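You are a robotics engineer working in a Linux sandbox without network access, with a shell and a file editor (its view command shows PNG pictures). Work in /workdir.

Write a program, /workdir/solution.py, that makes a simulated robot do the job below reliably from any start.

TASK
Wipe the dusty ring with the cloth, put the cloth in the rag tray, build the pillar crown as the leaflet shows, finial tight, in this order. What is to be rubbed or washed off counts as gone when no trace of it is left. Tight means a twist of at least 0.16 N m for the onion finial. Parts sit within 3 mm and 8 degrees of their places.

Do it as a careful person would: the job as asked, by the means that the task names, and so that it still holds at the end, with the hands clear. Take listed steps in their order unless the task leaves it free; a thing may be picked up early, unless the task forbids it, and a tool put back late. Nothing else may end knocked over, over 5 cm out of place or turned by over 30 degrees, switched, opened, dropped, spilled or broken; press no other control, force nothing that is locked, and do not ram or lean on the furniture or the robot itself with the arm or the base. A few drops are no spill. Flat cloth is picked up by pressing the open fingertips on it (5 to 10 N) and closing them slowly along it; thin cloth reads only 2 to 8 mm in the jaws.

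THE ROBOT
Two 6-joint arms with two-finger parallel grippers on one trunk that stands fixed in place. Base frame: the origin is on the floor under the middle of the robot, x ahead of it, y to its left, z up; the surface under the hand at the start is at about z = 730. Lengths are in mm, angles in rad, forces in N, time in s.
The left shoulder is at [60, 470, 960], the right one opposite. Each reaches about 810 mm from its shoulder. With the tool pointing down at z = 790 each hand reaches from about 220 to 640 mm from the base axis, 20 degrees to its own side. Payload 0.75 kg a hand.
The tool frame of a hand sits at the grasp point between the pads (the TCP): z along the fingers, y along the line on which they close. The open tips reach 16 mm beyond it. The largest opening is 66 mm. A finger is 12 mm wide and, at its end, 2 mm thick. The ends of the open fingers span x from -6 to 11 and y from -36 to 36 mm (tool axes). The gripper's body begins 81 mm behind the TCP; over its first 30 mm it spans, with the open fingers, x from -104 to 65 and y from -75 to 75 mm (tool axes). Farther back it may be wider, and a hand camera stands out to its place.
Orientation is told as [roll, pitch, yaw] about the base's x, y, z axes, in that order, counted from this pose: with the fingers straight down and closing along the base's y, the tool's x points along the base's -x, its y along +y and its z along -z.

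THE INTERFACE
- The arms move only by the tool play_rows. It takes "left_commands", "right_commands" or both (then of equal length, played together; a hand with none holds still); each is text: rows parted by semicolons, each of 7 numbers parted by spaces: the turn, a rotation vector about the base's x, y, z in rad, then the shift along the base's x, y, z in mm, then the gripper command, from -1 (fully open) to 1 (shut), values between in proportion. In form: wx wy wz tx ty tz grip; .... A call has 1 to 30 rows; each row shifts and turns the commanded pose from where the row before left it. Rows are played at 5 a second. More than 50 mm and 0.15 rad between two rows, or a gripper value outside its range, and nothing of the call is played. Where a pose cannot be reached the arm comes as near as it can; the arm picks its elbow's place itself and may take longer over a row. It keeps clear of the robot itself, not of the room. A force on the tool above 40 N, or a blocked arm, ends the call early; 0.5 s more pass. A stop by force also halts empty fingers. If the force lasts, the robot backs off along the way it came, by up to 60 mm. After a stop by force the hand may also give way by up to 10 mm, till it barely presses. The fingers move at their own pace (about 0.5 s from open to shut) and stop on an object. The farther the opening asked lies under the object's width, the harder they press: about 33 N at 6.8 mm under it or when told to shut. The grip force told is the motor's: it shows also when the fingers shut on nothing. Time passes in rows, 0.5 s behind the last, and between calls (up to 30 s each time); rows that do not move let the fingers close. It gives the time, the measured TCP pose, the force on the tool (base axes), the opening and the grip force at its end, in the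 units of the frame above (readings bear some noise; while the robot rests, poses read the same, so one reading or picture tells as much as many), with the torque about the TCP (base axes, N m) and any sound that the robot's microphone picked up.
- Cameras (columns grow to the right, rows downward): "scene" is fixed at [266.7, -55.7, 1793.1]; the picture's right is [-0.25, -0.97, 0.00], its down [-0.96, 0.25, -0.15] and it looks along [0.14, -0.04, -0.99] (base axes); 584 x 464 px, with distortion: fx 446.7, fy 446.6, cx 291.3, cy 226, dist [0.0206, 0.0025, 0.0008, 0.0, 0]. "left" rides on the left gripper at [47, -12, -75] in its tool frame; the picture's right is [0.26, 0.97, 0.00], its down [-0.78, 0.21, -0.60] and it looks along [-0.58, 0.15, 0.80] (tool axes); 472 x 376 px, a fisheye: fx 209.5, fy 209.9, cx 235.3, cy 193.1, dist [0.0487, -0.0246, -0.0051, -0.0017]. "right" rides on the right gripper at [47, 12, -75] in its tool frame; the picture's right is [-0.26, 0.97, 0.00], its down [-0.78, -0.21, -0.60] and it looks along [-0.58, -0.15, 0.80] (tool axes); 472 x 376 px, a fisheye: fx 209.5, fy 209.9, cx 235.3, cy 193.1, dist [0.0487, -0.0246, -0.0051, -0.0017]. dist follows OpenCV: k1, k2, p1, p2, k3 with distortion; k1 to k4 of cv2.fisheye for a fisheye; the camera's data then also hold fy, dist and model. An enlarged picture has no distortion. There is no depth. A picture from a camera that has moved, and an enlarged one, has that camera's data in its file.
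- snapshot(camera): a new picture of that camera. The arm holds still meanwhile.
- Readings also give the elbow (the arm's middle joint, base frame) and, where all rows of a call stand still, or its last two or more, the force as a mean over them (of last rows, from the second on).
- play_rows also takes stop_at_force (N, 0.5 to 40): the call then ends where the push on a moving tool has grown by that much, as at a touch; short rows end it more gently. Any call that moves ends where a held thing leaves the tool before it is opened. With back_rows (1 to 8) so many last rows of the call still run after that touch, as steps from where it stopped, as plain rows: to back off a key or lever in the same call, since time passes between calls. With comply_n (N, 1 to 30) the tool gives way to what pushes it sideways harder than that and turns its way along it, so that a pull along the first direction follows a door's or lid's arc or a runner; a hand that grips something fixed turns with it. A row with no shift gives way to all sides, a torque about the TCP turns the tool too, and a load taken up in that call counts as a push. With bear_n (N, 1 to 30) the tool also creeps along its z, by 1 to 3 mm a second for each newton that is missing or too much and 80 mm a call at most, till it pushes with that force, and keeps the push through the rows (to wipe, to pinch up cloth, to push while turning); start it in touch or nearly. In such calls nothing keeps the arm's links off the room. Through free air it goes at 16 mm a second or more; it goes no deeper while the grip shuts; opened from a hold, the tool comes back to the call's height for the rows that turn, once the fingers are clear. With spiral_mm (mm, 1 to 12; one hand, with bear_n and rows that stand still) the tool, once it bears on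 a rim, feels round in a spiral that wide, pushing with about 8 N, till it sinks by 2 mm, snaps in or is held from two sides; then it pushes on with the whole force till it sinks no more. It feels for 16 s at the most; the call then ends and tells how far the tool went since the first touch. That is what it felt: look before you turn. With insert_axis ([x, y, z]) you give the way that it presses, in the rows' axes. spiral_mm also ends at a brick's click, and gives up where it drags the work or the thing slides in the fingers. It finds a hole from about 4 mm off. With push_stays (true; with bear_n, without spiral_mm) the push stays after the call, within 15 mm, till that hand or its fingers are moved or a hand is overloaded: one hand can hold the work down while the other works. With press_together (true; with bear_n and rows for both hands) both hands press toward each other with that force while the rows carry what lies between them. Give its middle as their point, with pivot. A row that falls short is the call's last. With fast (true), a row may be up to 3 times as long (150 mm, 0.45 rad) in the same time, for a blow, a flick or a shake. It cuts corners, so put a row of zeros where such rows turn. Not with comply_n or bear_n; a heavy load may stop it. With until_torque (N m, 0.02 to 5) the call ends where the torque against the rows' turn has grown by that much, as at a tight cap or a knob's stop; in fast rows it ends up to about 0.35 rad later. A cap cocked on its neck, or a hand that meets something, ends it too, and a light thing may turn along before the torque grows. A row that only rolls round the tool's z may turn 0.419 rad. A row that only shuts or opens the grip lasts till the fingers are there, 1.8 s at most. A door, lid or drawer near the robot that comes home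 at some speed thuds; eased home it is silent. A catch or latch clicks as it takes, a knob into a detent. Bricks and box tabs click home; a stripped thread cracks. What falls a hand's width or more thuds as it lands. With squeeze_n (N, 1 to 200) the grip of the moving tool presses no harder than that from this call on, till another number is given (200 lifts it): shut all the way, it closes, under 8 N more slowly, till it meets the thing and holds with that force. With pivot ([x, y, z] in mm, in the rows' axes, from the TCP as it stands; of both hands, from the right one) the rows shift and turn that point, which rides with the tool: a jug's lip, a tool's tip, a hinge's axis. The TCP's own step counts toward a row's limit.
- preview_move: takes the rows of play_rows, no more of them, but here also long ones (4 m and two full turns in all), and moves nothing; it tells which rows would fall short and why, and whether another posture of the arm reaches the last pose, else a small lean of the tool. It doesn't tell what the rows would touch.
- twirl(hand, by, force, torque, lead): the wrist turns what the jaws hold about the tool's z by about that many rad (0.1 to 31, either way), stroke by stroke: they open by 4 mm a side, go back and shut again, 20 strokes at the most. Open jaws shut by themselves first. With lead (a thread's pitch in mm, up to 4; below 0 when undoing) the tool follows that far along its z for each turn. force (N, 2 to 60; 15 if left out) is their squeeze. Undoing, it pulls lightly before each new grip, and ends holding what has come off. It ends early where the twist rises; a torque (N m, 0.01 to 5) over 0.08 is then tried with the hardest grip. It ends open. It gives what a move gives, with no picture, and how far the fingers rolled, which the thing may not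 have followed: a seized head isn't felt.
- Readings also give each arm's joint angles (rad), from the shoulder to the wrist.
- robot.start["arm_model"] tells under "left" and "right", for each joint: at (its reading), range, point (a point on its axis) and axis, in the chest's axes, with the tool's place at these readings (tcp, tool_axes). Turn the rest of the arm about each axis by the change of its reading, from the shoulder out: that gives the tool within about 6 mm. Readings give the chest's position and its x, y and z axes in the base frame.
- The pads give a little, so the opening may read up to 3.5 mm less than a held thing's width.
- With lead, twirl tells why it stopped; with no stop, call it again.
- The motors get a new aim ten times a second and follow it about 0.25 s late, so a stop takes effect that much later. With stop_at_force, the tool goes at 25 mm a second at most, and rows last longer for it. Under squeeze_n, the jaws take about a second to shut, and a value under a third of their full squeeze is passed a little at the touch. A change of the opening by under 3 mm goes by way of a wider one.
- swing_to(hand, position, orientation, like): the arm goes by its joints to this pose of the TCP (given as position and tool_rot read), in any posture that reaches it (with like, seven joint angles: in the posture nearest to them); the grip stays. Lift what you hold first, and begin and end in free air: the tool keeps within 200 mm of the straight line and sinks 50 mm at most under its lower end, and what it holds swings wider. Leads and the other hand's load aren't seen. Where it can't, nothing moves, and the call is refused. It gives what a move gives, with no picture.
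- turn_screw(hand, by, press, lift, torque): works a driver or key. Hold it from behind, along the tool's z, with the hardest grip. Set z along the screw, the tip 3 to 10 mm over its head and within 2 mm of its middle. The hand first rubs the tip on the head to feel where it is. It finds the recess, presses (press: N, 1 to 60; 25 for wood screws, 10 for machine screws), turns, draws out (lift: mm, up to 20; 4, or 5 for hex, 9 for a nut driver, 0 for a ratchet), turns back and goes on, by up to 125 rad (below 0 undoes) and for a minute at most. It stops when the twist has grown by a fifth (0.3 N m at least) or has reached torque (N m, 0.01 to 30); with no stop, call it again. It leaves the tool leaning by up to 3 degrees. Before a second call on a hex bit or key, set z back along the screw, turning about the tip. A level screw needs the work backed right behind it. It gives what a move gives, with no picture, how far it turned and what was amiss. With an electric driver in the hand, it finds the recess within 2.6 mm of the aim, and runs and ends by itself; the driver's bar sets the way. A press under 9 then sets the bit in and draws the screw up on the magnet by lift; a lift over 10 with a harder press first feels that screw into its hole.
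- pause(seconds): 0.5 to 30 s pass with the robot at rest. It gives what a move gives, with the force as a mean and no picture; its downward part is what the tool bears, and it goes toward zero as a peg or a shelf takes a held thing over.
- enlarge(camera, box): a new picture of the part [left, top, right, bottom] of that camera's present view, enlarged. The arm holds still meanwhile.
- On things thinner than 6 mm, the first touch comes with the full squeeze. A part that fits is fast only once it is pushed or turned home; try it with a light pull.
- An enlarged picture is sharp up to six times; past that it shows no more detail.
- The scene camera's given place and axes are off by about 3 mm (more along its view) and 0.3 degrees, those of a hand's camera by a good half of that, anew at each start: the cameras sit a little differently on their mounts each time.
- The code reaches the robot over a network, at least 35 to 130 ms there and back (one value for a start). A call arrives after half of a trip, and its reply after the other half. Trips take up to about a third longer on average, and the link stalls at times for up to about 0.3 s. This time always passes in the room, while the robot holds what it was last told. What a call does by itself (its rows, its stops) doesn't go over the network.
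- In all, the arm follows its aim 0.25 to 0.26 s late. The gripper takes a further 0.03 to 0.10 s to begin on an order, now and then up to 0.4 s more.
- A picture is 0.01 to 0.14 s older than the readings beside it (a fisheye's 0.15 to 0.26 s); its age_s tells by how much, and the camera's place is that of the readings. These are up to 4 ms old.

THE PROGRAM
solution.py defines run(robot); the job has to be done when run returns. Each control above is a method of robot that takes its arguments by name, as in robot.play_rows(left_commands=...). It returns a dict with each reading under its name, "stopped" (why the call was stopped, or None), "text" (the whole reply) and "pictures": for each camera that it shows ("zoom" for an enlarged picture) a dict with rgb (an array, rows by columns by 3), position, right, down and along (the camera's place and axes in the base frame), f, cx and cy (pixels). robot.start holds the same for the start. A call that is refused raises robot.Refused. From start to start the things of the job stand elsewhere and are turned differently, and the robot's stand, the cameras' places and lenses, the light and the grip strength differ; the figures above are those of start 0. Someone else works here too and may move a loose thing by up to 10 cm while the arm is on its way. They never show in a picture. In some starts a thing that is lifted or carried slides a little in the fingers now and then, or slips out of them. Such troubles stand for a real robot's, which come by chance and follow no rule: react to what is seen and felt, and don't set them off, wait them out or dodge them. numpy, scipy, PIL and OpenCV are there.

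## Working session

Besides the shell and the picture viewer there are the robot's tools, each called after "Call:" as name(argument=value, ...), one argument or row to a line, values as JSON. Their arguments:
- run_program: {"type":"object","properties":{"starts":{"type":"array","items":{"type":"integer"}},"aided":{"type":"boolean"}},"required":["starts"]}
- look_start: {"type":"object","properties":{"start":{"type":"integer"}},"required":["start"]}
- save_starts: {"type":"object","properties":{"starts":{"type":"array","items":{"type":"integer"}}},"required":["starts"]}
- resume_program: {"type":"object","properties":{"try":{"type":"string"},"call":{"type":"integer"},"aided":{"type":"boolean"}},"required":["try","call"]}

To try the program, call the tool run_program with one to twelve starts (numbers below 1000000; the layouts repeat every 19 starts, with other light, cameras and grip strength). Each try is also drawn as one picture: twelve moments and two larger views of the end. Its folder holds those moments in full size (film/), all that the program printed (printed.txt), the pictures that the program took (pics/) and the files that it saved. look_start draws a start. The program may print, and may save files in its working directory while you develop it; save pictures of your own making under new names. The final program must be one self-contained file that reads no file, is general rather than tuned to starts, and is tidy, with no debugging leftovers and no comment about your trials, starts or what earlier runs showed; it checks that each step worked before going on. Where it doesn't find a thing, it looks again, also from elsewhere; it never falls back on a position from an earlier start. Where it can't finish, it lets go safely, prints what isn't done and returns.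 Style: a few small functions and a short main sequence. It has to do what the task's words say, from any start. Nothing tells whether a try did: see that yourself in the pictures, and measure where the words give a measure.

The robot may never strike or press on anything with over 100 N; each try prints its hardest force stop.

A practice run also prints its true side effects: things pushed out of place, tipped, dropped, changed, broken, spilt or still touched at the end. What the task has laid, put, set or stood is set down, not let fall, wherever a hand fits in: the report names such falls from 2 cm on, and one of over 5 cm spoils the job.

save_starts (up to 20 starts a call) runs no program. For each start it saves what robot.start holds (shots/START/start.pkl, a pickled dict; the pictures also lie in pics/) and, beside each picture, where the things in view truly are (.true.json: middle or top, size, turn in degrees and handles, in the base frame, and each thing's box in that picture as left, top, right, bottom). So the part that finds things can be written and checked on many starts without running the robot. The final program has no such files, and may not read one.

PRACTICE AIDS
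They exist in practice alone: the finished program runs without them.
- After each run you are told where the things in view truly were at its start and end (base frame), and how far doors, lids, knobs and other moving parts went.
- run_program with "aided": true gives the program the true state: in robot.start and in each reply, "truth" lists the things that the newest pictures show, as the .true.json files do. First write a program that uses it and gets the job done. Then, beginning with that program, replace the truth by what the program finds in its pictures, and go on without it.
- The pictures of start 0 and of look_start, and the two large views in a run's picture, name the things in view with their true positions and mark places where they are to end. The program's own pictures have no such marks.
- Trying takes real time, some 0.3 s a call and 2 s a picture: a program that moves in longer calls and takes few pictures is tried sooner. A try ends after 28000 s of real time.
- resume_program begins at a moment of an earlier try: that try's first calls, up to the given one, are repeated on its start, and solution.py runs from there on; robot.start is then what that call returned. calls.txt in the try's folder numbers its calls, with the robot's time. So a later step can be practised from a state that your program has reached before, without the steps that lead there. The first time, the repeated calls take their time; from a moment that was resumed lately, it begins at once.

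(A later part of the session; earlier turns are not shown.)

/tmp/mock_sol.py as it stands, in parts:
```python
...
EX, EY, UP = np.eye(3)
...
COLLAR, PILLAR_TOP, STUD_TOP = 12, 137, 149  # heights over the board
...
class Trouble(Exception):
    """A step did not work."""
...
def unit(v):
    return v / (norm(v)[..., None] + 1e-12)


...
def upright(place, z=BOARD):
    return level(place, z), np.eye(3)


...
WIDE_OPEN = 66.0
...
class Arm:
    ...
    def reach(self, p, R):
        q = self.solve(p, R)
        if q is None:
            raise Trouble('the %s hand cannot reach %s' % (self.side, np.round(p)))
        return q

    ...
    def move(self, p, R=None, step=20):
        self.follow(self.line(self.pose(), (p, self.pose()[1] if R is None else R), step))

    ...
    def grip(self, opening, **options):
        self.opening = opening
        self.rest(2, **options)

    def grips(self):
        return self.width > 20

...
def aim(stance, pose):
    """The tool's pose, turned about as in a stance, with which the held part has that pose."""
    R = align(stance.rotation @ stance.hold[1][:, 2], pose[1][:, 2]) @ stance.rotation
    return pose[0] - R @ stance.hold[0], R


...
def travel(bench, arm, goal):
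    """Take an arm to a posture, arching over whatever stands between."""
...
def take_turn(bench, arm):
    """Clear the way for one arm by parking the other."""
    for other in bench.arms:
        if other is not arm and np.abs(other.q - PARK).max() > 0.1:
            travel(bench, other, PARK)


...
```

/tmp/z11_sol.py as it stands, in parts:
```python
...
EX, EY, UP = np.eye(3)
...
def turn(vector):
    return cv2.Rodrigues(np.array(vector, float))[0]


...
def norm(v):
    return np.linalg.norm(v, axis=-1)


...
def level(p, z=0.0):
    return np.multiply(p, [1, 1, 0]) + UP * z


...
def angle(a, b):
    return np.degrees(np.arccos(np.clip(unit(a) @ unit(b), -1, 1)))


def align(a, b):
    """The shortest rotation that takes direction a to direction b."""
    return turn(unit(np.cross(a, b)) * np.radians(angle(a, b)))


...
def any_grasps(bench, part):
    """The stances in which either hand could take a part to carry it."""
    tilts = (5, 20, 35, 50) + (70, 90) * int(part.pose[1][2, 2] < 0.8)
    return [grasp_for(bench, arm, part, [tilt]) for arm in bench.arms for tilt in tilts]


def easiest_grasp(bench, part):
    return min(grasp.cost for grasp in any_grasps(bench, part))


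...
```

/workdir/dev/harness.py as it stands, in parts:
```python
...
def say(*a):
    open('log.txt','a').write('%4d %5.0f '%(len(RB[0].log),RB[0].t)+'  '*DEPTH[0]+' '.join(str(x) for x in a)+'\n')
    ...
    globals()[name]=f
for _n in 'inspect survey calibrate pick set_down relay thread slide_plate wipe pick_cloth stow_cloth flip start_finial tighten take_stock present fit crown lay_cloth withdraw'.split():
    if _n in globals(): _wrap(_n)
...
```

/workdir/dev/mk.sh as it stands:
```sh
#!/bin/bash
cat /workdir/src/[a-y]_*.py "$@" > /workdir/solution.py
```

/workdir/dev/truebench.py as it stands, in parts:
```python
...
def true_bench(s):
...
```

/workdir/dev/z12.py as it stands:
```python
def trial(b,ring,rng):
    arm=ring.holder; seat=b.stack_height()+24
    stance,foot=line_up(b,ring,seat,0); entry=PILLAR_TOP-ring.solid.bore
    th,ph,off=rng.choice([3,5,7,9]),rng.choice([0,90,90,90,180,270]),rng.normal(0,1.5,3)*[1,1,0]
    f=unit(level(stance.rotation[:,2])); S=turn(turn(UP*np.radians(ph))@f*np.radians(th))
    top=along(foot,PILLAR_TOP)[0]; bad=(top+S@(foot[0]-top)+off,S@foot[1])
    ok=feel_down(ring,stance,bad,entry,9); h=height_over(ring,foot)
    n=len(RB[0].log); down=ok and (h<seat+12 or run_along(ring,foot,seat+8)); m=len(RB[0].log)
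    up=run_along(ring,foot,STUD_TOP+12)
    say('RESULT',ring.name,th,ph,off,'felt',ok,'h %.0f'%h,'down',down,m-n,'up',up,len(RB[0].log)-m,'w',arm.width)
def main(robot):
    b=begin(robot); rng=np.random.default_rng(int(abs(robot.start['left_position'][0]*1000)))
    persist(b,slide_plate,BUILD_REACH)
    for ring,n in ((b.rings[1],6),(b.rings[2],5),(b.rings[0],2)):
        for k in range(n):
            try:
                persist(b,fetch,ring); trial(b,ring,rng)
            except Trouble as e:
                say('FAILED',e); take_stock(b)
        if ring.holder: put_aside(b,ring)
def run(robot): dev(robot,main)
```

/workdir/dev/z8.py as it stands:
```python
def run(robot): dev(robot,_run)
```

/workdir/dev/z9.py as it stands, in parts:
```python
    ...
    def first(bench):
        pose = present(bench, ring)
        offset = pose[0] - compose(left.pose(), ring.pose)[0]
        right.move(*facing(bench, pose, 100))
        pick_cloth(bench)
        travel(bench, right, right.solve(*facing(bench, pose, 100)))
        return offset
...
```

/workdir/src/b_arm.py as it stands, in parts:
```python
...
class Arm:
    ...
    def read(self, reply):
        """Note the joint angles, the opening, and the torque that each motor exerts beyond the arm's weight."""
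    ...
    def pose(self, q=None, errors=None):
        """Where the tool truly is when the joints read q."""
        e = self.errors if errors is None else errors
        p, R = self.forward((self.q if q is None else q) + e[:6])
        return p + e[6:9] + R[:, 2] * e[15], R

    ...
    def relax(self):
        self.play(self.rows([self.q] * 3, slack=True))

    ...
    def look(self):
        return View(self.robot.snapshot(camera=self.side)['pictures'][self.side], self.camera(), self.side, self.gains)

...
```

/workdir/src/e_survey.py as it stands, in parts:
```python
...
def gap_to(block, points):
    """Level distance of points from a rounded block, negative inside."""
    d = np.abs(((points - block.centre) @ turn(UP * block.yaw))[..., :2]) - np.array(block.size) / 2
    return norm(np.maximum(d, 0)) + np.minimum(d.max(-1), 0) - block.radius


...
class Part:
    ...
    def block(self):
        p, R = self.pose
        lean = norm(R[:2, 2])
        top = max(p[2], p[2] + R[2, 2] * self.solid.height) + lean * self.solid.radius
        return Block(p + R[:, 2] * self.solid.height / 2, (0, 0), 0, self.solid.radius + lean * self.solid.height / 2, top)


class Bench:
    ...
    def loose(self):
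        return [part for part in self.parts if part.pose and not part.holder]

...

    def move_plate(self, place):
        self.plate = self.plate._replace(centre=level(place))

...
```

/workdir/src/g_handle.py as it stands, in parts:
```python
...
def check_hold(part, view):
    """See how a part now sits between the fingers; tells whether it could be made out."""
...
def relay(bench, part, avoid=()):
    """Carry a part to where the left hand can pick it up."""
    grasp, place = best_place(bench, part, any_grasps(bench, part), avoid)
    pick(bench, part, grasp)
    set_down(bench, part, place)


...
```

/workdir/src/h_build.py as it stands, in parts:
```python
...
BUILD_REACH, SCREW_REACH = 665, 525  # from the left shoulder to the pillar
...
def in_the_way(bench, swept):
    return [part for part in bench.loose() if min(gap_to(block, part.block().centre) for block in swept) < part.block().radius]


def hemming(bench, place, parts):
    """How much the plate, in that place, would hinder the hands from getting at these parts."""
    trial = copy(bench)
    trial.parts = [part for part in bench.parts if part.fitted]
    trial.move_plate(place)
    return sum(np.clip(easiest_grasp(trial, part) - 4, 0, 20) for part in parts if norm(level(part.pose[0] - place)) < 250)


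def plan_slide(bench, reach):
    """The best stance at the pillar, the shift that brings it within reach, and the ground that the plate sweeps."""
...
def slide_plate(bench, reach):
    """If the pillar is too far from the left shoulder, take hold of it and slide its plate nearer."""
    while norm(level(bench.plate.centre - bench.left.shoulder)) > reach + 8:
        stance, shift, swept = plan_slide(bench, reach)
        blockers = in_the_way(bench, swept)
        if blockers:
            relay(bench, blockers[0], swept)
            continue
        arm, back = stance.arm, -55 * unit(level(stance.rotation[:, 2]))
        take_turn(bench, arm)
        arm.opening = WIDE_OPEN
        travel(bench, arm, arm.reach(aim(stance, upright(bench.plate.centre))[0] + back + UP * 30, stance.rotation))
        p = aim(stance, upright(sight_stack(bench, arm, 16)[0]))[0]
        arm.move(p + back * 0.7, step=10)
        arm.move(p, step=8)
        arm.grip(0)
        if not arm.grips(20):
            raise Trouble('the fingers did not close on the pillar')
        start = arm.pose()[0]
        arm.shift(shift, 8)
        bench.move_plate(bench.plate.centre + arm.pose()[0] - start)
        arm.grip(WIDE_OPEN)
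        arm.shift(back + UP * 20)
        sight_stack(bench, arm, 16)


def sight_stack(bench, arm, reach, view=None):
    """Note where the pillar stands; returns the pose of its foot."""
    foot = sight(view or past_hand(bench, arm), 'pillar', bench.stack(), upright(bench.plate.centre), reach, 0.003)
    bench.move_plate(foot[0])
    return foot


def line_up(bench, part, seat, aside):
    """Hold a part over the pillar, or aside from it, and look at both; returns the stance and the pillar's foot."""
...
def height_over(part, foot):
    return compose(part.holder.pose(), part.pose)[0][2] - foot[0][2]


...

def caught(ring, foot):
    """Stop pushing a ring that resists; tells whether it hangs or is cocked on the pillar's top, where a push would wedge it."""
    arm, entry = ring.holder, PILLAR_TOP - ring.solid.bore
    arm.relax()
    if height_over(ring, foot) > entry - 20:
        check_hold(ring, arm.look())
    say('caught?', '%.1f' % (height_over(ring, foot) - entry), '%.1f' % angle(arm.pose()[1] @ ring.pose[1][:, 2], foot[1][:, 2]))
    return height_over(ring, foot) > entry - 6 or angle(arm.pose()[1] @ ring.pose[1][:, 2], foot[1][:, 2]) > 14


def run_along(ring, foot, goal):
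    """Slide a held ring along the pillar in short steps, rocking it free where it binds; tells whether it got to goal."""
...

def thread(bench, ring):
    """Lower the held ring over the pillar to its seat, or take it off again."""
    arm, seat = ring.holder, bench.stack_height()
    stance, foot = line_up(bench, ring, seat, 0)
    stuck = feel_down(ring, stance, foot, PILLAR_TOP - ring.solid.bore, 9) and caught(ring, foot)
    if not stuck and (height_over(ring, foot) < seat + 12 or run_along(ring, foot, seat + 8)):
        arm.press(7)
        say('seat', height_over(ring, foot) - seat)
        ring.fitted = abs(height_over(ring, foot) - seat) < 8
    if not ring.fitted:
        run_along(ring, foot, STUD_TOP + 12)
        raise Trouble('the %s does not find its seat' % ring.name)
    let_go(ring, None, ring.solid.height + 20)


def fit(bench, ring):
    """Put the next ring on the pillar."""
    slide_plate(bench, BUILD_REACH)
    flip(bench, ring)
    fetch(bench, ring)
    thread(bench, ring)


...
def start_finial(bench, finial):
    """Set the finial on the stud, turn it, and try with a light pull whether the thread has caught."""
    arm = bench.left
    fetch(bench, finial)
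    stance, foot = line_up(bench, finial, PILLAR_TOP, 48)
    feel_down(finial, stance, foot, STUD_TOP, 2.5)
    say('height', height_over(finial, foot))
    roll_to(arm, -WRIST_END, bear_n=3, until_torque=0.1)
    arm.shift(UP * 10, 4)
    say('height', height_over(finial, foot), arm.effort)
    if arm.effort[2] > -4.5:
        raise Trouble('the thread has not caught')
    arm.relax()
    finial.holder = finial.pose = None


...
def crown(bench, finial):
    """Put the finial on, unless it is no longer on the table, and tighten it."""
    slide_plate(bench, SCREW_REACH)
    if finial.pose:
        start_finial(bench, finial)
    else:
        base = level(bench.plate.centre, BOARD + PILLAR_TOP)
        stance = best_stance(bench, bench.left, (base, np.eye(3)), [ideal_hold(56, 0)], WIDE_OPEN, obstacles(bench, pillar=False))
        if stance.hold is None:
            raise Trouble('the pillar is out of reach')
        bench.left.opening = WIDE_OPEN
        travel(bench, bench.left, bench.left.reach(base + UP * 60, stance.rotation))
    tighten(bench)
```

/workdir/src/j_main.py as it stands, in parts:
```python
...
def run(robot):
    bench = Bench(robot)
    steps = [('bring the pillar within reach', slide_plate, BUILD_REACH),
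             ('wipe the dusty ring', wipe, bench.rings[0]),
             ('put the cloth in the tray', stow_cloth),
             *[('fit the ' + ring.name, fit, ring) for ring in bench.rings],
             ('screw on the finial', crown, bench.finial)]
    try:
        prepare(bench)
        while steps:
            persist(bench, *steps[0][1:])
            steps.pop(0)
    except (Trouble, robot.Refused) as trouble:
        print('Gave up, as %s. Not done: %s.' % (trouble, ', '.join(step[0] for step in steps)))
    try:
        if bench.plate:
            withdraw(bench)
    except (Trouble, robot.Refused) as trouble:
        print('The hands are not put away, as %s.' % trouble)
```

```bash
cd /workdir && cat > /tmp/h6.py <<'E'
exec(open('/workdir/dev/truebench.py').read().split("if __name__")[0])
for s in range(19):
    b=true_bench(s); c=b.plate.centre
    print(s,'plate',c[:2].round(),' '.join('%s(%d,%d)d%d:%.0f'%(p.name[:2],*(p.pose[0]-c)[:2],norm(level(p.pose[0]-c)),min(99,easiest_grasp(b,p))) for p in b.parts if p.pose[0][0]>c[0]-30))
E
python /tmp/h6.py; cat src/i_cloth*
```

```text
0 plate [568.  40.] br(-3,138)d138:0 fi(14,-291)d291:0
1 plate [551.  28.] fi(9,299)d299:4 se(9,300)d300:4 fi(39,-149)d154:1
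2 plate [525. 112.] 
3 plate [ 598. -131.] gl(-20,303)d303:1 br(27,221)d222:99
4 plate [503.  80.] se(58,222)d229:0 fi(60,-193)d202:1
5 plate [574. 216.] du(-16,-151)d151:2 se(-29,122)d125:0 fi(34,-271)d273:6
6 plate [570.  52.] gl(41,219)d222:1 se(-11,139)d139:0 fi(18,-173)d173:1
7 plate [ 554. -110.] gl(57,205)d212:3 br(-8,334)d334:0
8 plate [554. 134.] fi(20,142)d143:0 br(-25,255)d256:0
9 plate [569. -79.] fi(73,296)d304:2
10 plate [546. -89.] fi(25,189)d190:1 fi(-7,-138)d138:0
11 plate [558. -24.] gl(18,246)d246:0 fi(63,-196)d205:1
12 plate [571.  65.] se(-9,181)d181:0 fi(35,-239)d241:1
13 plate [596. 143.] gl(31,178)d180:1 fi(20,-254)d254:3
14 plate [473. 144.] du(-3,118)d118:0 gl(-26,281)d282:0 br(76,253)d264:0 fi(119,85)d146:1
15 plate [580.  73.] gl(-4,219)d219:0 fi(17,-260)d260:4
16 plate [553. -20.] fi(-29,167)d169:2 gl(-27,240)d241:0 fi(-11,-113)d113:0
17 plate [599. 107.] gl(3,166)d166:0 fi(7,-227)d227:2
18 plate [569. 166.] gl(38,136)d141:0 br(-18,-129)d130:3 fi(-14,-235)d235:1


# ---------------------------------------------------------------- the cloth

CLOTH_MIDDLE = np.array([-10, -10, 16])  # where the bulk of the pinched cloth hangs, in tool axes


def check_cloth(arm):
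    if not 0.8 < arm.width < 15:
        raise Trouble('the cloth is not in the fingers')


def over(arm, place, z):
    """The pose of a hand that points down at a place from that height."""
    return level(place, z), tool(np.degrees(np.arctan2(*(place - arm.shoulder)[1::-1])), 0)


def hues(view, points):
    u = view.project(points)
    return np.where(view.shows(u), tint(sample(view.smooth, u), 0, 1), np.nan)


def go_to_cloth(bench):
    """Find the cloth from above and go down over its middle; tells whether it still lies as it did."""
    arm = bench.right
    travel(bench, arm, arm.reach(*over(arm, bench.cloth.centre, 1000)))
    view = past_hand(bench, arm)
    bench.cloth = find_cloth(bench, [view]) or bench.cloth
    place = level(bench.cloth.centre, bench.surface(bench.cloth.centre))
    travel(bench, arm, arm.reach(*over(arm, place, place[2] + 90)))
    arm.move(place + UP * 34, step=12)
    ground = place + UP * 10 + grid(72, 8, EX, EY)
    return np.mean(np.abs(hues(past_hand(bench, arm), ground) - hues(view, ground)) > 0.03) < 0.07


def pick_cloth(bench):
    """Press the open fingertips on the cloth, close them along it and lift it."""
    arm = bench.right
    if not bench.cloth:
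        raise Trouble('the cloth is not in sight')
    arm.opening = WIDE_OPEN
    if not go_to_cloth(bench):
        go_to_cloth(bench)
    arm.rest(9, bear_n=6)
    arm.play([np.zeros(6)] * 8, np.linspace(WIDE_OPEN, 0, 8), bear_n=6)
    arm.shift(UP * 160, 25)
    check_cloth(arm)
    bench.cloth_home = bench.cloth_home or bench.cloth
    bench.cloth, bench.cloth_holder = None, arm


def lay_cloth(bench, bed):
    """Lay the held cloth along a diagonal of the tray or of its old place."""
    arm = bench.right
    pose = level(bed.centre, bench.surface(bed.centre) + 22), turn(UP * bed.yaw)
    holds = [(CLOTH_MIDDLE, tool(0, tilt).T) for tilt in (0, 12, 24)]
    blocks = [block for block in obstacles(bench) if block is not bed]
    stance = best_stance(bench, arm, pose, holds, WIDE_OPEN, blocks, UP * 80, range(45, 360, 90))
    if stance.hold is None:
        raise Trouble('no room to lay the cloth down')
    take_turn(bench, arm)
    travel(bench, arm, arm.reach(*aim(stance, above(pose, 90))))
    check_cloth(arm)
    arm.move(*aim(stance, pose), step=12)
    arm.grip(WIDE_OPEN)
    bench.cloth_holder = None
    arm.shift(UP * 110, 20)


def sheen(ring):
    """How strongly the held ring's side mirrors its surroundings; dust blurs that."""
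    arm = ring.holder
    view = arm.look()
    check_hold(ring, view)
    pose = compose(arm.pose(), ring.pose)
    view = view.enlarge(arm.robot, place_points(pose, ring.solid.hull))
    eye = place_points(invert(pose), view.eye)
    arcs = [[heading(np.degrees(np.arctan2(eye[1], eye[0])) + a) * r + UP * z for a in range(-54, 55, 3)]
            for r, z in ((30, 4), (30, 8), (25.8, 15), (21.3, 21))]
    shades = np.log(sample(view.smooth, view.project(place_points(pose, np.array(arcs)))).mean(-1) + 10)
    return np.abs(np.diff(shades, 2)).mean()


def rub(bench, pose, radius):
    """Push the cloth into the presented ring, circle it round three times, and draw it back."""
    right = bench.right
    p, R = facing(bench, pose, -4)
    right.move(p, R)
    circles = [p + radius * min(1, k / 3, (30 - k) / 2) * pose[1] @ heading(36 * k) for k in range(1, 31)]
    right.play(right.rows([right.reach(point, R) for point in circles]))
    right.move(*facing(bench, pose, 100), step=25)
    check_cloth(right)
    bench.left.rest(1)


def wipe(bench, ring):
    """Rub the ring, which the left hand holds, until it shines, and then once more."""
    left, right = bench.arms
    flip(bench, ring)
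    pose = present(bench, ring)
    offset = pose[0] - compose(left.pose(), ring.pose)[0]
    right.move(*facing(bench, pose, 100))
    pick_cloth(bench)
    travel(bench, right, right.reach(*facing(bench, pose, 100)))
    shines = [sheen(ring)]
    while len(shines) < 4 or min(shines[-2:]) < 0.08:
        if len(shines) > 10:
            raise Trouble('the dust does not come off')
        p, R = compose(left.pose(), ring.pose)
        rub(bench, (p + offset, R), 19.5 + len(shines) / 2)
        shines.append(sheen(ring))
    say('shines', np.round(np.array(shines) * 100))
    bench.wiped = True


def in_tray(bench):
    return bench.cloth and gap_to(bench.tray, bench.cloth.centre) < -45


def stow_cloth(bench):
    """Lay the cloth in the tray and see that it lies there."""
    arm = bench.right
    if not in_tray(bench):
        if not bench.cloth_holder:
            pick_cloth(bench)
        lay_cloth(bench, bench.tray)
        travel(bench, arm, overview(arm))
        views = [past_hand(bench, arm)]
        say('tray', bench.tray.centre, find_tray(bench, views), find_cloth(bench, views))
        bench.tray, bench.cloth = find_tray(bench, views) or bench.tray, find_cloth(bench, views)
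    if not in_tray(bench):
        raise Trouble('the cloth does not lie in the tray')
    bench.stowed = True
```

```bash
cd /workdir && python - <<'E'
p='src/h_build.py'; s=open(p).read()
s=s.replace('''    """If the pillar is too far from the left shoulder, take hold of it and slide its plate nearer."""
    while norm(level(bench.plate.centre - bench.left.shoulder)) > reach + 8:
        stance, shift, swept = plan_slide(bench, reach)
        blockers = in_the_way(bench, swept)
        if blockers:
            relay(bench, blockers[0], swept)
            continue
        arm, back = stance.arm, -55 * unit(level(stance.rotation[:, 2]))
        take_turn(bench, arm)
        arm.opening = WIDE_OPEN
        travel(bench, arm, arm.reach(aim(stance, upright(bench.plate.centre))[0] + back + UP * 30, stance.rotation))
        p = aim(stance, upright(sight_stack(bench, arm, 16)[0]))[0]
        arm.move(p + back * 0.7, step=10)
        arm.move(p, step=8)
        arm.grip(0)
        if not arm.grips(20):
            raise Trouble('the fingers did not close on the pillar')
        start = arm.pose()[0]
        arm.shift(shift, 8)
        bench.move_plate(bench.plate.centre + arm.pose()[0] - start)
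        arm.grip(WIDE_OPEN)
        arm.shift(back + UP * 20)
        sight_stack(bench, arm, 16)
''','''    """Take hold of the pillar and slide its plate to a handy place, after moving the parts that stand in its way."""
    stance, shift, swept = plan_slide(bench, reach)
    while in_the_way(bench, swept):
        relay(bench, in_the_way(bench, swept)[0], swept)
        stance, shift, swept = plan_slide(bench, reach)
    arm, back = stance.arm, -55 * unit(level(stance.rotation[:, 2]))
    take_turn(bench, arm)
    arm.opening = WIDE_OPEN
    travel(bench, arm, arm.reach(aim(stance, upright(bench.plate.centre))[0] + back + UP * 30, stance.rotation))
    p = aim(stance, upright(sight_stack(bench, arm, 16)[0]))[0]
    arm.move(p + back * 0.7, step=10)
    arm.move(p, step=8)
    arm.grip(0)
    if not arm.grips(20):
        raise Trouble('the fingers did not close on the pillar')
    start = arm.pose()[0]
    arm.shift(shift, 8)
    bench.move_plate(bench.plate.centre + arm.pose()[0] - start)
    arm.grip(WIDE_OPEN)
    arm.shift(back + UP * 20)
    sight_stack(bench, arm, 16)


def place_plate(bench, part, reach):
    """See to it that the pillar is within reach of the left shoulder and does not keep the hands from a part."""
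    if part in bench.loose() and hemming(bench, bench.plate.centre, [part]) > 10:
        slide_plate(bench, SCREW_REACH)
    while bench.pillar_distance() > reach + 8:
        slide_plate(bench, reach)
''')
s=s.replace('''    slide_plate(bench, BUILD_REACH)
    flip''','''    place_plate(bench, ring, BUILD_REACH)
    flip''')
s=s.replace('''    slide_plate(bench, SCREW_REACH)
    if finial.pose:''','''    place_plate(bench, finial, SCREW_REACH)
    if finial.pose:''')
s=s.replace("line_up(bench, finial, PILLAR_TOP, 48)","line_up(bench, finial, PILLAR_TOP, min(48, 568 - bench.pillar_distance()))")
open(p,'w').write(s)
p='src/e_survey.py'; s=open(p).read()
s=s.replace('''    def move_plate(self''','''    def pillar_distance(self):
        return norm(level(self.plate.centre - self.left.shoulder))

    def move_plate(self''')
open(p,'w').write(s)
p='src/j_main.py'; s=open(p).read()
s=s.replace("slide_plate, BUILD_REACH)","place_plate, bench.rings[0], BUILD_REACH)")
open(p,'w').write(s)
p='src/g_handle.py'; s=open(p).read()
s=s.replace('''    """Carry a part to where the left hand can pick it up."""
''','''    """Carry a part to where the left hand can pick it up; neighbours that keep the hands from it go first."""
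    around = part.block()._replace(radius=120)
    for other in sorted(bench.loose(), key=lambda other: gap_to(around, other.pose[0])):
        if gap_to(around, other.pose[0]) < 20 and easiest_grasp(bench, other) < 14 < easiest_grasp(bench, part):
            relay(bench, other, [*avoid, around])
''')
open(p,'w').write(s)
E
sed -i 's/ slide_plate wipe/ slide_plate place_plate wipe/' dev/harness.py
sed -i 's/persist(b,slide_plate,BUILD_REACH)/persist(b,place_plate,b.rings[0],BUILD_REACH)/; s/ok=feel_down(ring,stance,bad,entry,9);/ok=not (feel_down(ring,stance,bad,entry,9) and caught(ring,foot));/' dev/z12.py
cat src/[a-y]_*.py dev/harness.py dev/z8.py > /tmp/mock_sol.py
cat > /tmp/mc_list.sh <<'E'
#!/bin/bash
export SOL=/tmp/mock_sol.py OMP_NUM_THREADS=1 OPENBLAS_NUM_THREADS=1
cd /workdir
echo "$@" | tr ' ' '\n' | xargs -P2 -I{} sh -c 'nice timeout 1200 python dev/mock.py {} > /tmp/mc_{}.txt 2>&1 || echo {} TIMEOUT >> /tmp/mc_{}.txt; rm -f /tmp/mock{}/rec.pkl'
E
chmod +x /tmp/mc_list.sh; time /tmp/mc_list.sh 1009 1013 1023 1050 1054 1062 1068 3; for s in 1009 1013 1023 1050 1054 1062 1068 3; do cut -c1-200 /tmp/mc_$s.txt; done
```

```text
1009 t 551 calls 302 cpu 60 relays 2 troubles 0 low {}
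1013 t 594 calls 331 cpu 95 relays 4 troubles 0 low {}
Gave up, as no way to move the globe. Not done: fit the globe, fit the second band, fit the bright ring, screw on the finial.
1023 t 317 calls 175 cpu 89 relays 7 troubles 5 low {}
1050 t 503 calls 268 cpu 46 relays 0 troubles 0 low {}
1054 t 563 calls 303 cpu 76 relays 2 troubles 0 low {}
1062 t 571 calls 306 cpu 54 relays 2 troubles 0 low {}
1068 t 501 calls 273 cpu 48 relays 1 troubles 0 low {}
3 t 549 calls 294 cpu 73 relays 1 troubles 0 low {}
real	4m52.608s
user	8m58.505s
sys	0m0.830s
```

```bash
cd /workdir; grep -v "move [lr] \|fit r\|zoom\|press\|take_stock\|survey" /tmp/mock1023/log.txt | cut -c1-110 | sed -n 1,200p | grep -B12 -A6 -m1 TROUBLE; cat > /tmp/h7.py <<'E'
exec(open('/workdir/dev/truebench.py').read().split("if __name__")[0])
b=true_bench(1023); g=b.rings[2]; print(b.plate.centre,g.pose[0],b.tray.centre,b.pillar_distance())
t=copy(b); t.move_plate(b.plate.centre+[-100,150,0]); print('plate away',[ '%.0f'%min(99,x.cost) for x in any_grasps(t,g)])
t.tray=t.tray._replace(centre=t.tray.centre-[300,0,0]); print('tray away too',[ '%.0f'%min(99,x.cost) for x in any_grasps(t,g)])
E
python /tmp/h7.py
```

```text
  73   166   flip first band
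  73   166   pick first band cost 1.9 left tilt 45 az -150
  83   177   thread first band
  98   202     seat 0.0
 100   205 fit globe
 100   205   place_plate globe 665
 100   205     slide_plate 525
 100   205       relay second band 
 100   205         pick second band cost 0.5 left tilt 5 az -20
 110   215         set_down second band [438. 160.   0.]
 126   244   flip globe
 126   244   relay globe
 126   244     TROUBLE no way to move the globe
 126   244   TROUBLE no way to move the globe
 135   263 fit globe
 135   263   place_plate globe 665
 135   263   flip globe
 135   263   relay globe
 135   263     TROUBLE no way to move the globe
[576.33 132.46   0.  ] [587.89   1.92 742.  ] [450.14 -56.54   0.  ] 616.8648737939135
plate away ['99', '99', '99', '99', '99', '99', '99', '99']
tray away too ['99', '99', '99', '7', '99', '99', '99', '7']
```

```bash
cd /workdir
time /tmp/mc_list.sh 0 1 2 4 5 6 7 8 9 10 11 12 13 14 15 16 17 18 2>&1; for s in $(seq 0 18); do echo $(cut -c1-200 /tmp/mc_$s.txt) slides $(grep -c slide_plate /tmp/mock$s/log.txt); done
```

```text
0 t 529 calls 284 cpu 44 relays 1 troubles 0 low {} slides 1
1 t 530 calls 284 cpu 43 relays 1 troubles 0 low {} slides 1
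2 t 537 calls 286 cpu 52 relays 1 troubles 0 low {} slides 1
3 t 549 calls 294 cpu 73 relays 1 troubles 0 low {} slides 2
4 t 538 calls 285 cpu 47 relays 1 troubles 0 low {} slides 1
5 t 540 calls 288 cpu 44 relays 1 troubles 0 low {} slides 1
6 t 532 calls 281 cpu 42 relays 1 troubles 0 low {} slides 1
7 t 583 calls 311 cpu 114 relays 2 troubles 0 low {} slides 2
8 t 546 calls 285 cpu 60 relays 1 troubles 0 low {} slides 1
9 t 589 calls 313 cpu 117 relays 2 troubles 0 low {} slides 2
10 t 564 calls 299 cpu 62 relays 1 troubles 0 low {} slides 2
11 t 560 calls 297 cpu 72 relays 1 troubles 0 low {} slides 2
12 t 529 calls 284 cpu 40 relays 1 troubles 0 low {} slides 1
13 t 530 calls 285 cpu 44 relays 1 troubles 0 low {} slides 1
14 t 501 calls 274 cpu 45 relays 1 troubles 0 low {} slides 0
15 t 533 calls 283 cpu 43 relays 1 troubles 0 low {} slides 1
16 t 566 calls 309 cpu 83 relays 2 troubles 0 low {} slides 2
17 t 535 calls 284 cpu 46 relays 1 troubles 0 low {} slides 1
18 t 533 calls 284 cpu 46 relays 1 troubles 0 low {} slides 1
real	8m59.607s
user	17m17.191s
sys	0m1.745s
```

```bash
cd /workdir && dev/mk.sh dev/harness.py dev/z12.py && python -c "import ast;ast.parse(open('solution.py').read())"
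```

```text
(no output)
```

Call:
run_program(
  starts=[411,427,44,13,402,409],
  aided=true,
)

```text
start 411: the program ran to its end; ended at 777 s after 411 calls; force stops 0; side effects: none; picture: runs/051_start411/film.png
truly, at the start (base frame, mm): cloth middle [552.0, -411.0, 741.0]; dusty ring middle [422.0, 60.0, 754.0], turned -108.0 degrees; rag tray top [439.0, -176.0, 746.0], turned -90.0 degrees; pillar plate middle [571.0, 65.0, 816.0], turned 62.0 degrees; brass band middle [317.0, 102.0, 750.0], turned -39.0 degrees; ribbed globe middle [324.0, 13.0, 764.0], turned 136.0 degrees; brass band middle [562.0, 246.0, 750.0], turned 57.0 degrees; bright ring middle [487.0, 204.0, 754.0], turned 13.0 degrees; onion finial middle [606.0, -174.0, 775.0], turned 38.0 degrees; rag tray middle [439.0, -176.0, 754.0], turned -90.0 degrees; green job board middle [465.0, 19.0, 736.0], turned -90.0 degrees
truly, at the end (base frame, mm): cloth middle [552.0, -411.0, 741.0]; dusty ring middle [416.0, -5.0, 754.0], turned -95.0 degrees; rag tray top [440.0, -176.0, 746.0], turned -90.0 degrees; pillar plate middle [588.0, 53.0, 816.0], turned 63.0 degrees; brass band middle [418.0, 272.0, 750.0], turned -59.0 degrees; ribbed globe middle [315.0, -57.0, 764.0], turned 149.0 degrees; brass band middle [563.0, 246.0, 750.0], turned 57.0 degrees; bright ring middle [488.0, 204.0, 754.0], turned 13.0 degrees; onion finial middle [607.0, -174.0, 775.0], turned 38.0 degrees; green job board middle [465.0, 19.0, 736.0], turned -90.0 degrees; rag tray middle [440.0, -176.0, 754.0], turned -90.0 degrees; leaflet middle [812.0, -22.0, 863.0], turned -86.0 degrees

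start 427: the program ran to its end; ended at 1124 s after 554 calls; force stops 0; side effects: none; picture: runs/051_start427/film.png
truly, at the start (base frame, mm): cloth middle [552.0, -411.0, 741.0]; dusty ring middle [363.0, 237.0, 754.0], turned 70.0 degrees; rag tray top [366.0, -118.0, 746.0], turned -180.0 degrees; pillar plate middle [569.0, -79.0, 816.0], turned -114.0 degrees; brass band middle [642.0, 217.0, 750.0], turned -159.0 degrees; ribbed globe middle [488.0, 274.0, 764.0], turned -179.0 degrees; brass band middle [532.0, 65.0, 750.0], turned 177.0 degrees; bright ring middle [378.0, 107.0, 754.0], turned -24.0 degrees; onion finial middle [520.0, -221.0, 775.0], turned 159.0 degrees; green job board middle [457.0, 16.0, 736.0], turned -91.0 degrees
truly, at the end (base frame, mm): cloth middle [552.0, -411.0, 741.0]; dusty ring middle [335.0, 239.0, 754.0], turned -132.0 degrees; rag tray top [366.0, -118.0, 746.0], turned -180.0 degrees; pillar plate middle [526.0, 54.0, 816.0], turned -112.0 degrees; brass band middle [589.0, 267.0, 750.0], turned 99.0 degrees; ribbed globe middle [457.0, 189.0, 769.0], turned -13.0 degrees; brass band middle [559.0, 166.0, 750.0], turned -163.0 degrees; bright ring middle [379.0, 107.0, 754.0], turned -24.0 degrees; onion finial middle [520.0, -221.0, 775.0], turned 159.0 degrees; green job board middle [458.0, 16.0, 736.0], turned -91.0 degrees; rag tray middle [366.0, -118.0, 754.0], turned -180.0 degrees

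start 44: the program ran to its end; ended at 760 s after 383 calls; force stops 0; side effects: none; picture: runs/051_start44/film.png
truly, at the start (base frame, mm): cloth middle [552.0, -311.0, 741.0]; dusty ring middle [462.0, 187.0, 754.0], turned -167.0 degrees; rag tray top [376.0, -89.0, 746.0], turned -90.0 degrees; pillar plate middle [570.0, 52.0, 816.0], turned -36.0 degrees; brass band middle [323.0, 294.0, 750.0], turned -84.0 degrees; ribbed globe middle [611.0, 271.0, 764.0], turned 51.0 degrees; brass band middle [559.0, 190.0, 750.0], turned -160.0 degrees; bright ring middle [371.0, 48.0, 754.0], turned 78.0 degrees; onion finial middle [588.0, -121.0, 775.0], turned -70.0 degrees; rag tray middle [376.0, -89.0, 754.0], turned -90.0 degrees; green job board middle [457.0, 101.0, 736.0], turned -90.0 degrees
truly, at the end (base frame, mm): cloth middle [552.0, -311.0, 741.0]; dusty ring middle [500.0, 174.0, 754.0], turned -135.0 degrees; rag tray top [377.0, -89.0, 746.0], turned -90.0 degrees; pillar plate middle [555.0, 61.0, 816.0], turned -36.0 degrees; brass band middle [358.0, 224.0, 750.0], turned -88.0 degrees; ribbed globe middle [610.0, 299.0, 764.0], turned 53.0 degrees; brass band middle [559.0, 190.0, 750.0], turned -160.0 degrees; bright ring middle [371.0, 48.0, 754.0], turned 78.0 degrees; onion finial middle [588.0, -121.0, 775.0], turned -70.0 degrees; green job board middle [458.0, 101.0, 736.0], turned -90.0 degrees; leaflet middle [782.0, 65.0, 863.0], turned -90.0 degrees; rag tray middle [377.0, -89.0, 754.0], turned -90.0 degrees
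TROUBLE stopped in row 11 (left hand): the held thing left the tool; the commanded pose is now the measured one

start 13: the program ran to its end; ended at 745 s after 371 calls; force stops 0; side effects: none; picture: runs/051_start13/film.png
truly, at the start (base frame, mm): cloth middle [552.0, -311.0, 741.0]; dusty ring middle [439.0, 101.0, 754.0], turned -68.0 degrees; rag tray top [390.0, -51.0, 746.0], turned 5.0 degrees; pillar plate middle [596.0, 143.0, 816.0], turned 88.0 degrees; brass band middle [466.0, 236.0, 750.0], turned 60.0 degrees; ribbed globe middle [627.0, 321.0, 764.0], turned -75.0 degrees; brass band middle [388.0, 343.0, 750.0], turned -2.0 degrees; bright ring middle [315.0, 256.0, 754.0], turned -137.0 degrees; onion finial middle [616.0, -111.0, 775.0], turned 71.0 degrees; rag tray middle [390.0, -51.0, 754.0], turned 5.0 degrees; green job board middle [461.0, 117.0, 736.0], turned -91.0 degrees
truly, at the end (base frame, mm): cloth middle [552.0, -311.0, 741.0]; dusty ring middle [614.0, 316.0, 754.0], turned 92.0 degrees; rag tray top [390.0, -51.0, 746.0], turned 5.0 degrees; pillar plate middle [606.0, 134.0, 816.0], turned 91.0 degrees; brass band middle [467.0, 236.0, 750.0], turned 60.0 degrees; ribbed globe middle [362.0, 168.0, 764.0], turned -63.0 degrees; brass band middle [539.0, 375.0, 750.0], turned 45.0 degrees; bright ring middle [315.0, 255.0, 754.0], turned -137.0 degrees; onion finial middle [616.0, -112.0, 775.0], turned 71.0 degrees; green job board middle [462.0, 117.0, 736.0], turned -91.0 degrees; leaflet middle [824.0, 98.0, 863.0], turned -77.0 degrees; rag tray middle [390.0, -51.0, 754.0], turned 5.0 degrees

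start 402: the program ran to its end; ended at 793 s after 389 calls; force stops 0; side effects: none; picture: runs/051_start402/film.png
truly, at the start (base frame, mm): cloth middle [552.0, -411.0, 741.0]; dusty ring middle [417.0, -51.0, 754.0], turned -76.0 degrees; rag tray top [383.0, -180.0, 746.0], turned -90.0 degrees; pillar plate middle [598.0, -131.0, 816.0], turned 94.0 degrees; brass band middle [313.0, 121.0, 750.0], turned 9.0 degrees; ribbed globe middle [578.0, 172.0, 764.0], turned -170.0 degrees; brass band middle [446.0, 130.0, 750.0], turned 90.0 degrees; bright ring middle [625.0, 90.0, 754.0], turned 78.0 degrees; onion finial middle [532.0, -245.0, 775.0], turned -16.0 degrees; rag tray middle [383.0, -180.0, 754.0], turned -90.0 degrees
truly, at the end (base frame, mm): cloth middle [552.0, -411.0, 741.0]; dusty ring middle [612.0, 236.0, 754.0], turned -31.0 degrees; rag tray top [383.0, -180.0, 746.0], turned -90.0 degrees; pillar plate middle [513.0, 25.0, 816.0], turned 93.0 degrees; brass band middle [313.0, 121.0, 750.0], turned 9.0 degrees; ribbed globe middle [413.0, 237.0, 764.0], turned 52.0 degrees; brass band middle [390.0, 134.0, 750.0], turned 52.0 degrees; bright ring middle [625.0, 90.0, 754.0], turned 78.0 degrees; onion finial middle [532.0, -245.0, 775.0], turned -17.0 degrees; green job board middle [463.0, 10.0, 736.0], turned -90.0 degrees; leaflet middle [823.0, -9.0, 863.0], turned -81.0 degrees

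start 409: the program ran to its end; ended at 1044 s after 494 calls; force stops 0; side effects: none; picture: runs/051_start409/film.png
truly, at the start (base frame, mm): cloth middle [502.0, -411.0, 741.0]; dusty ring middle [285.0, 28.0, 754.0], turned -132.0 degrees; rag tray top [333.0, -180.0, 746.0], turned -90.0 degrees; pillar plate middle [546.0, -89.0, 816.0], turned 102.0 degrees; brass band middle [571.0, 100.0, 750.0], turned 55.0 degrees; ribbed globe middle [381.0, -12.0, 764.0], turned -132.0 degrees; brass band middle [430.0, 282.0, 750.0], turned 115.0 degrees; bright ring middle [384.0, 177.0, 754.0], turned -91.0 degrees; onion finial middle [539.0, -227.0, 775.0], turned -54.0 degrees; rag tray middle [333.0, -180.0, 754.0], turned -90.0 degrees; green job board middle [413.0, 10.0, 736.0], turned -90.0 degrees
truly, at the end (base frame, mm): cloth middle [502.0, -411.0, 741.0]; dusty ring middle [367.0, -16.0, 754.0], turned -21.0 degrees; rag tray top [333.0, -181.0, 746.0], turned -90.0 degrees; pillar plate middle [505.0, -27.0, 816.0], turned 98.0 degrees; brass band middle [572.0, 99.0, 750.0], turned 55.0 degrees; ribbed globe middle [399.0, 139.0, 764.0], turned -175.0 degrees; brass band middle [543.0, 258.0, 750.0], turned -52.0 degrees; bright ring middle [380.0, 184.0, 754.0], turned -92.0 degrees; onion finial middle [539.0, -228.0, 775.0], turned -54.0 degrees; green job board middle [414.0, 9.0, 736.0], turned -90.0 degrees; rag tray middle [333.0, -181.0, 754.0], turned -90.0 degrees; leaflet middle [776.0, -48.0, 863.0], turned -97.0 degrees
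```

```bash
cd /workdir; for s in 411 427 44 13 402 409; do echo == $s; grep -h "RESULT\|FAILED\|TROUBLE" runs/051_start$s/log.txt | cut -c1-130 | awk '!/down True [0-9] up True [0-9] /'; done; grep -h RESULT runs/051_*/log.txt | wc -l
```

```text
== 411
 158   305 RESULT first band 3 90 [-0.6  0.3  0. ] felt False h 129 down False 0 up True 3 w 34.5
== 427
 128   300 RESULT first band 9 180 [-2.4 -3.   0. ] felt False h 133 down False 0 up True 3 w 34.4
 223   458 RESULT first band 9 180 [ 3.   1.5 -0. ] felt False h 136 down False 0 up True 3 w 34.7
 258   524 RESULT globe 5 90 [ 0.  -1.6 -0. ] felt False h 130 down False 0 up True 3 w 52.3
 291   587 RESULT globe 9 0 [ 2.4  0.9 -0. ] felt False h 129 down False 0 up True 3 w 52.1
 327   657 RESULT globe 9 180 [-2.9 -1.7 -0. ] felt False h 127 down False 0 up True 3 w 52.4
 382   776 RESULT globe 9 90 [-2.5 -2.2  0. ] felt False h 130 down False 0 up True 3 w 50.5
 393   814   TROUBLE the dusty ring is not where it was
 460   937 RESULT dusty ring 9 0 [ 1.4 -0.3 -0. ] felt False h 114 down False 0 up True 4 w 58.4
 468   965   TROUBLE the dusty ring is not where it was
== 44
 187   355 RESULT first band 7 270 [-1.3 -0.7  0. ] felt False h 20 down False 0 up True 17 w 34.9
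 220   419 RESULT globe 9 90 [-1.5 -2.3 -0. ] felt False h 127 down False 0 up True 3 w 52.8
 253   486 RESULT globe 9 90 [-0.  -3.1 -0. ] felt False h 132 down False 0 up True 3 w 52.2
 383   760   TROUBLE stopped in row 11 (left hand): the held thing left the tool; the commanded pose is now the measured one
== 13
 160   322 RESULT first band 3 90 [-0.6 -0.8  0. ] felt True h 113 down True 5 up True 10 w 34.9
 177   353 RESULT first band 7 90 [2.1 0.1 0. ] felt False h 131 down False 0 up True 3 w 34.8
 236   492 RESULT globe 5 90 [ 1.4 -0.4 -0. ] felt True h 13 down True 0 up True 11 w 52.8
 261   531 RESULT globe 7 90 [-0.6 -0.6 -0. ] felt True h 123 down True 10 up True 7 w 52.3
== 402
 196   424 RESULT first band 9 90 [ 1.3  0.3 -0. ] felt False h 130 down False 0 up True 3 w 34.6
== 409
 270   572 RESULT first band 3 0 [ 1.2 -4.3  0. ] felt False h 133 down False 0 up True 3 w 34.6
 305   666 RESULT globe 7 90 [ 0.4 -1.4  0. ] felt False h 130 down False 0 up True 3 w 52.1
 413   864 FAILED stopped in row 9 (left hand): the held thing left the tool; the commanded pose is now the measured one
77
```

```bash
cd /workdir && awk '$1>=376 && $1<=394' runs/051_start427/log.txt | cut -c1-150; echo; awk '$1>=405 && $1<=414' runs/051_start409/log.txt | cut -c1-150 | tail -12
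```

```text
 376   761 press 9 {} went [-0.1 -0.  -0.2] E [ 1.9  4.4  5.9 -0.1 -0.4 -0. ] w 51.7 []
 378   762 fit r28h44 q0.10 [534.6  51.7 873.6] moved [-4.  -0.2  6.7] lean [17.4 -1.6] vs true [4.3 0.1 3.6] tilt 32
 378   762 fit r28h44 q0.31 [530.1  54.8 874.7] moved [-8.5  3.   7.8] lean [28.8 -7.1] vs true [4.2 1.1 2.6] tilt 32
 379   762  zoom q0.43 [529.4  55.  874.9] moved [-0.7  0.2  0.2] lean [28.7 -6.9] vs true [3.4 1.4 2.8] tilt 32
 379   762 caught? -6.6 31.3
 380   772 move l [536.8  53.  896.1] err [ 0.1 -1.1 -4.3] calls 1 E [-0.   3.1  1.4 -0.2  0.4 -0.1] w 50.5
 381   774 move l [536.8  53.  911.4] err [-1.4  0.5 -0.6] calls 1 E [-0.1 -4.3  0.3 -0.1  0.2 -0.1] w 50.5
 382   776 move l [536.8  53.  926.7] err [-0.1 -0.5 -1.7] calls 1 E [-0.3 -4.4 -2.6  0.1 -0.3  0.1] w 50.5
 382   776 RESULT globe 9 90 [-2.5 -2.2  0. ] felt False h 130 down False 0 up True 3 w 50.5
 382   776 set_down globe [462.8 191.4   0. ]
 385   789   fit r28h44 q0.06 [465.4 201.7 775.9] moved [2.  3.7 4.4] lean [-12.  -20.8] vs true [ 2.8 -0.2  1.9] tilt 42
 385   789   fit r28h44 q0.32 [468.7 206.1 780. ] moved [5.3 8.  8.5] lean [-20.6 -32.9] vs true [ 2.8 -0.6  2.2] tilt 42
 386   789    zoom q0.35 [468.8 206.  780.2] moved [ 0.1 -0.1  0.1] lean [-20.2 -33. ] vs true [ 3.1 -0.7  2.4] tilt 42
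 387   796   move l [464.3 195.  785.5] err [-0.9  1.  -3.7] calls 1 E [ 0.1  2.  -1.7  0.1 -0.4  0. ] w 50.5
 388   798   press 9.29694037259025 {} went [  2.2  -2.5 -13.1] E [ 0.4  4.2 -0.9  0.1 -0.3 -0. ] w 50.5 []
 390   802   move l [465.7 193.4 838.1] err [ -0.8   0.9 -12.6] calls 1 E [-0.  -4.1  1.  -0.1  0.4  0. ] w 66.1
 390   802 pick dusty ring cost 2.1 left tilt 45 az 60
 393   814   fit r30h24 q-0.19 [371.1 244.1 739. ] moved [ 3.3  3.5 -3. ] lean [-0.2  0. ] vs true [64.   9.1 -3. ] tilt 0
 393   814   TROUBLE the dusty ring is not where it was
 393   814 take_stock

 405   852   fit r28h44 q0.27 [442.9 108.5 745.7] moved [-0.5 -0.2  0.5] lean [-0.2 -0.2] vs true [0.8 2.4 3.7] tilt 0
 406   852    zoom q0.33 [443.3 109.3 745. ] moved [ 0.4  0.8 -0.7] lean [-0.  -0.2] vs true [1.2 3.2 3. ] tilt 0
 407   855   move l [439.3 106.9 776.6] err [-0.1 -2.5  1. ] calls 1 E [-0.   2.4 -1.2 -0.1 -0.4 -0. ] w 65.9
 409   858   move l [439.2 104.  807.5] err [ 0.3 -1.9 -0.2] calls 1 E [ 0.4 -4.9  1.1  0.1  0.4 -0. ] w 52.2
 410   858   fit r28h44 q0.26 [445.6 106.  774.1] moved [ 0.7  1.1 -0.6] lean [-0.7  0.6] vs true [2.3 3.2 2.1] tilt 1
 411   858    zoom q0.33 [444.7 105.6 774.6] moved [-0.9 -0.3  0.5] lean [-0.6  0.5] vs true [1.4 2.8 2.6] tilt 1
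 412   863 STOP stopped in row 9 (left hand): the held thing left the tool; the commanded pose is now the measured one
 412   863 TEXT heard: thud
 413   864 FAILED stopped in row 9 (left hand): the held thing left the tool; the commanded pose is now the measured one
 413   864 take_stock
```

```bash
cd /workdir && python - <<'E'
p='src/h_build.py'; s=open(p).read()
a=s.index('def caught'); b=s.index('def thread')
s=s[:a]+'''def cocked(ring, foot):
    return angle(ring.holder.pose()[1] @ ring.pose[1][:, 2], foot[1][:, 2]) > 14


def caught(ring, foot):
    """Stop pushing a ring that resists; tells whether it hangs on the pillar's top, where a push would wedge it."""
    arm, entry = ring.holder, PILLAR_TOP - ring.solid.bore
    arm.relax()
    if height_over(ring, foot) < entry - 20:
        return False
    check_hold(ring, arm.look())
    say('caught?', '%.1f' % (height_over(ring, foot) - entry), '%.1f' % angle(arm.pose()[1] @ ring.pose[1][:, 2], foot[1][:, 2]))
    return height_over(ring, foot) > entry - 6 or cocked(ring, foot)


def run_along(ring, foot, goal):
    """Slide a held ring along the pillar in short steps, rocking it free where it binds; tells whether it got to goal."""
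    arm = ring.holder
    for rock in np.radians([0, 0, 3, -3, 6, -6]):
        (p, R), way = arm.pose(), goal - height_over(ring, foot)
        if not (way > 0 and cocked(ring, foot)) or rock:
            R = align(R @ ring.pose[1][:, 2], foot[1][:, 2]) @ R @ turn(EY * rock)
        for rise in np.linspace(0, way, int(abs(way) / 22) + 2):
            arm.move(p + UP * rise, R, step=8)
            if abs(arm.pose()[0][2] - p[2] - rise) > 11:
                break
        else:
            return True
        if caught(ring, foot) and way < 0:
            break
    return False


'''+s[b:]
s=s.replace("        if not (way > 0 and cocked(ring, foot)) or rock:\n","        if rock or not cocked(ring, foot):\n")
open(p,'w').write(s)
E
sed -n '/^def feel_down/,/^def fit(/p' src/h_build.py
```

```text
def feel_down(part, stance, foot, entry, depth):
    """Lower a held part by depth past where its hole begins; tells whether it met a rim and had to feel round for the way."""
    arm, height = part.holder, 20
    while height > 2:
        p, R = aim(stance, along(foot, entry + height))
        arm.move(p, R, step=4)
        if height < 10 and norm(level(arm.pose()[0] - p)) < 1:
            break
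        height = min(height, height_over(part, foot) - entry) - 4
    arm.press(5)
    met = height_over(part, foot) > entry - depth
    if met:
        arm.press(6, spiral_mm=4)
        arm.press(9)
    return met


def cocked(ring, foot):
    return angle(ring.holder.pose()[1] @ ring.pose[1][:, 2], foot[1][:, 2]) > 14


def caught(ring, foot):
    """Stop pushing a ring that resists; tells whether it hangs on the pillar's top, where a push would wedge it."""
    arm, entry = ring.holder, PILLAR_TOP - ring.solid.bore
    arm.relax()
    if height_over(ring, foot) < entry - 20:
        return False
    check_hold(ring, arm.look())
    say('caught?', '%.1f' % (height_over(ring, foot) - entry), '%.1f' % angle(arm.pose()[1] @ ring.pose[1][:, 2], foot[1][:, 2]))
    return height_over(ring, foot) > entry - 6 or cocked(ring, foot)


def run_along(ring, foot, goal):
    """Slide a held ring along the pillar in short steps, rocking it free where it binds; tells whether it got to goal."""
    arm = ring.holder
    for rock in np.radians([0, 0, 3, -3, 6, -6]):
        (p, R), way = arm.pose(), goal - height_over(ring, foot)
        if rock or not cocked(ring, foot):
            R = align(R @ ring.pose[1][:, 2], foot[1][:, 2]) @ R @ turn(EY * rock)
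        for rise in np.linspace(0, way, int(abs(way) / 22) + 2):
            arm.move(p + UP * rise, R, step=8)
            if abs(arm.pose()[0][2] - p[2] - rise) > 11:
                break
        else:
            return True
        if caught(ring, foot) and way < 0:
            break
    return False


def thread(bench, ring):
    """Lower the held ring over the pillar to its seat, or take it off again."""
    arm, seat = ring.holder, bench.stack_height()
    stance, foot = line_up(bench, ring, seat, 0)
    stuck = feel_down(ring, stance, foot, PILLAR_TOP - ring.solid.bore, 9) and caught(ring, foot)
    if not stuck and (height_over(ring, foot) < seat + 12 or run_along(ring, foot, seat + 8)):
        arm.press(7)
        say('seat', height_over(ring, foot) - seat)
        ring.fitted = abs(height_over(ring, foot) - seat) < 8
    if not ring.fitted:
        run_along(ring, foot, STUD_TOP + 12)
        raise Trouble('the %s does not find its seat' % ring.name)
    let_go(ring, None, ring.solid.height + 20)


def fit(bench, ring):
```

```bash
cd /workdir && dev/mk.sh dev/harness.py dev/z8.py && cp solution.py /tmp/mock_sol.py && /tmp/mc_list.sh 14 12 && cat /tmp/mc_14.txt /tmp/mc_12.txt
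```

```text
14 t 501 calls 274 cpu 61 relays 1 troubles 0 low {}
12 t 529 calls 284 cpu 54 relays 1 troubles 0 low {}
```

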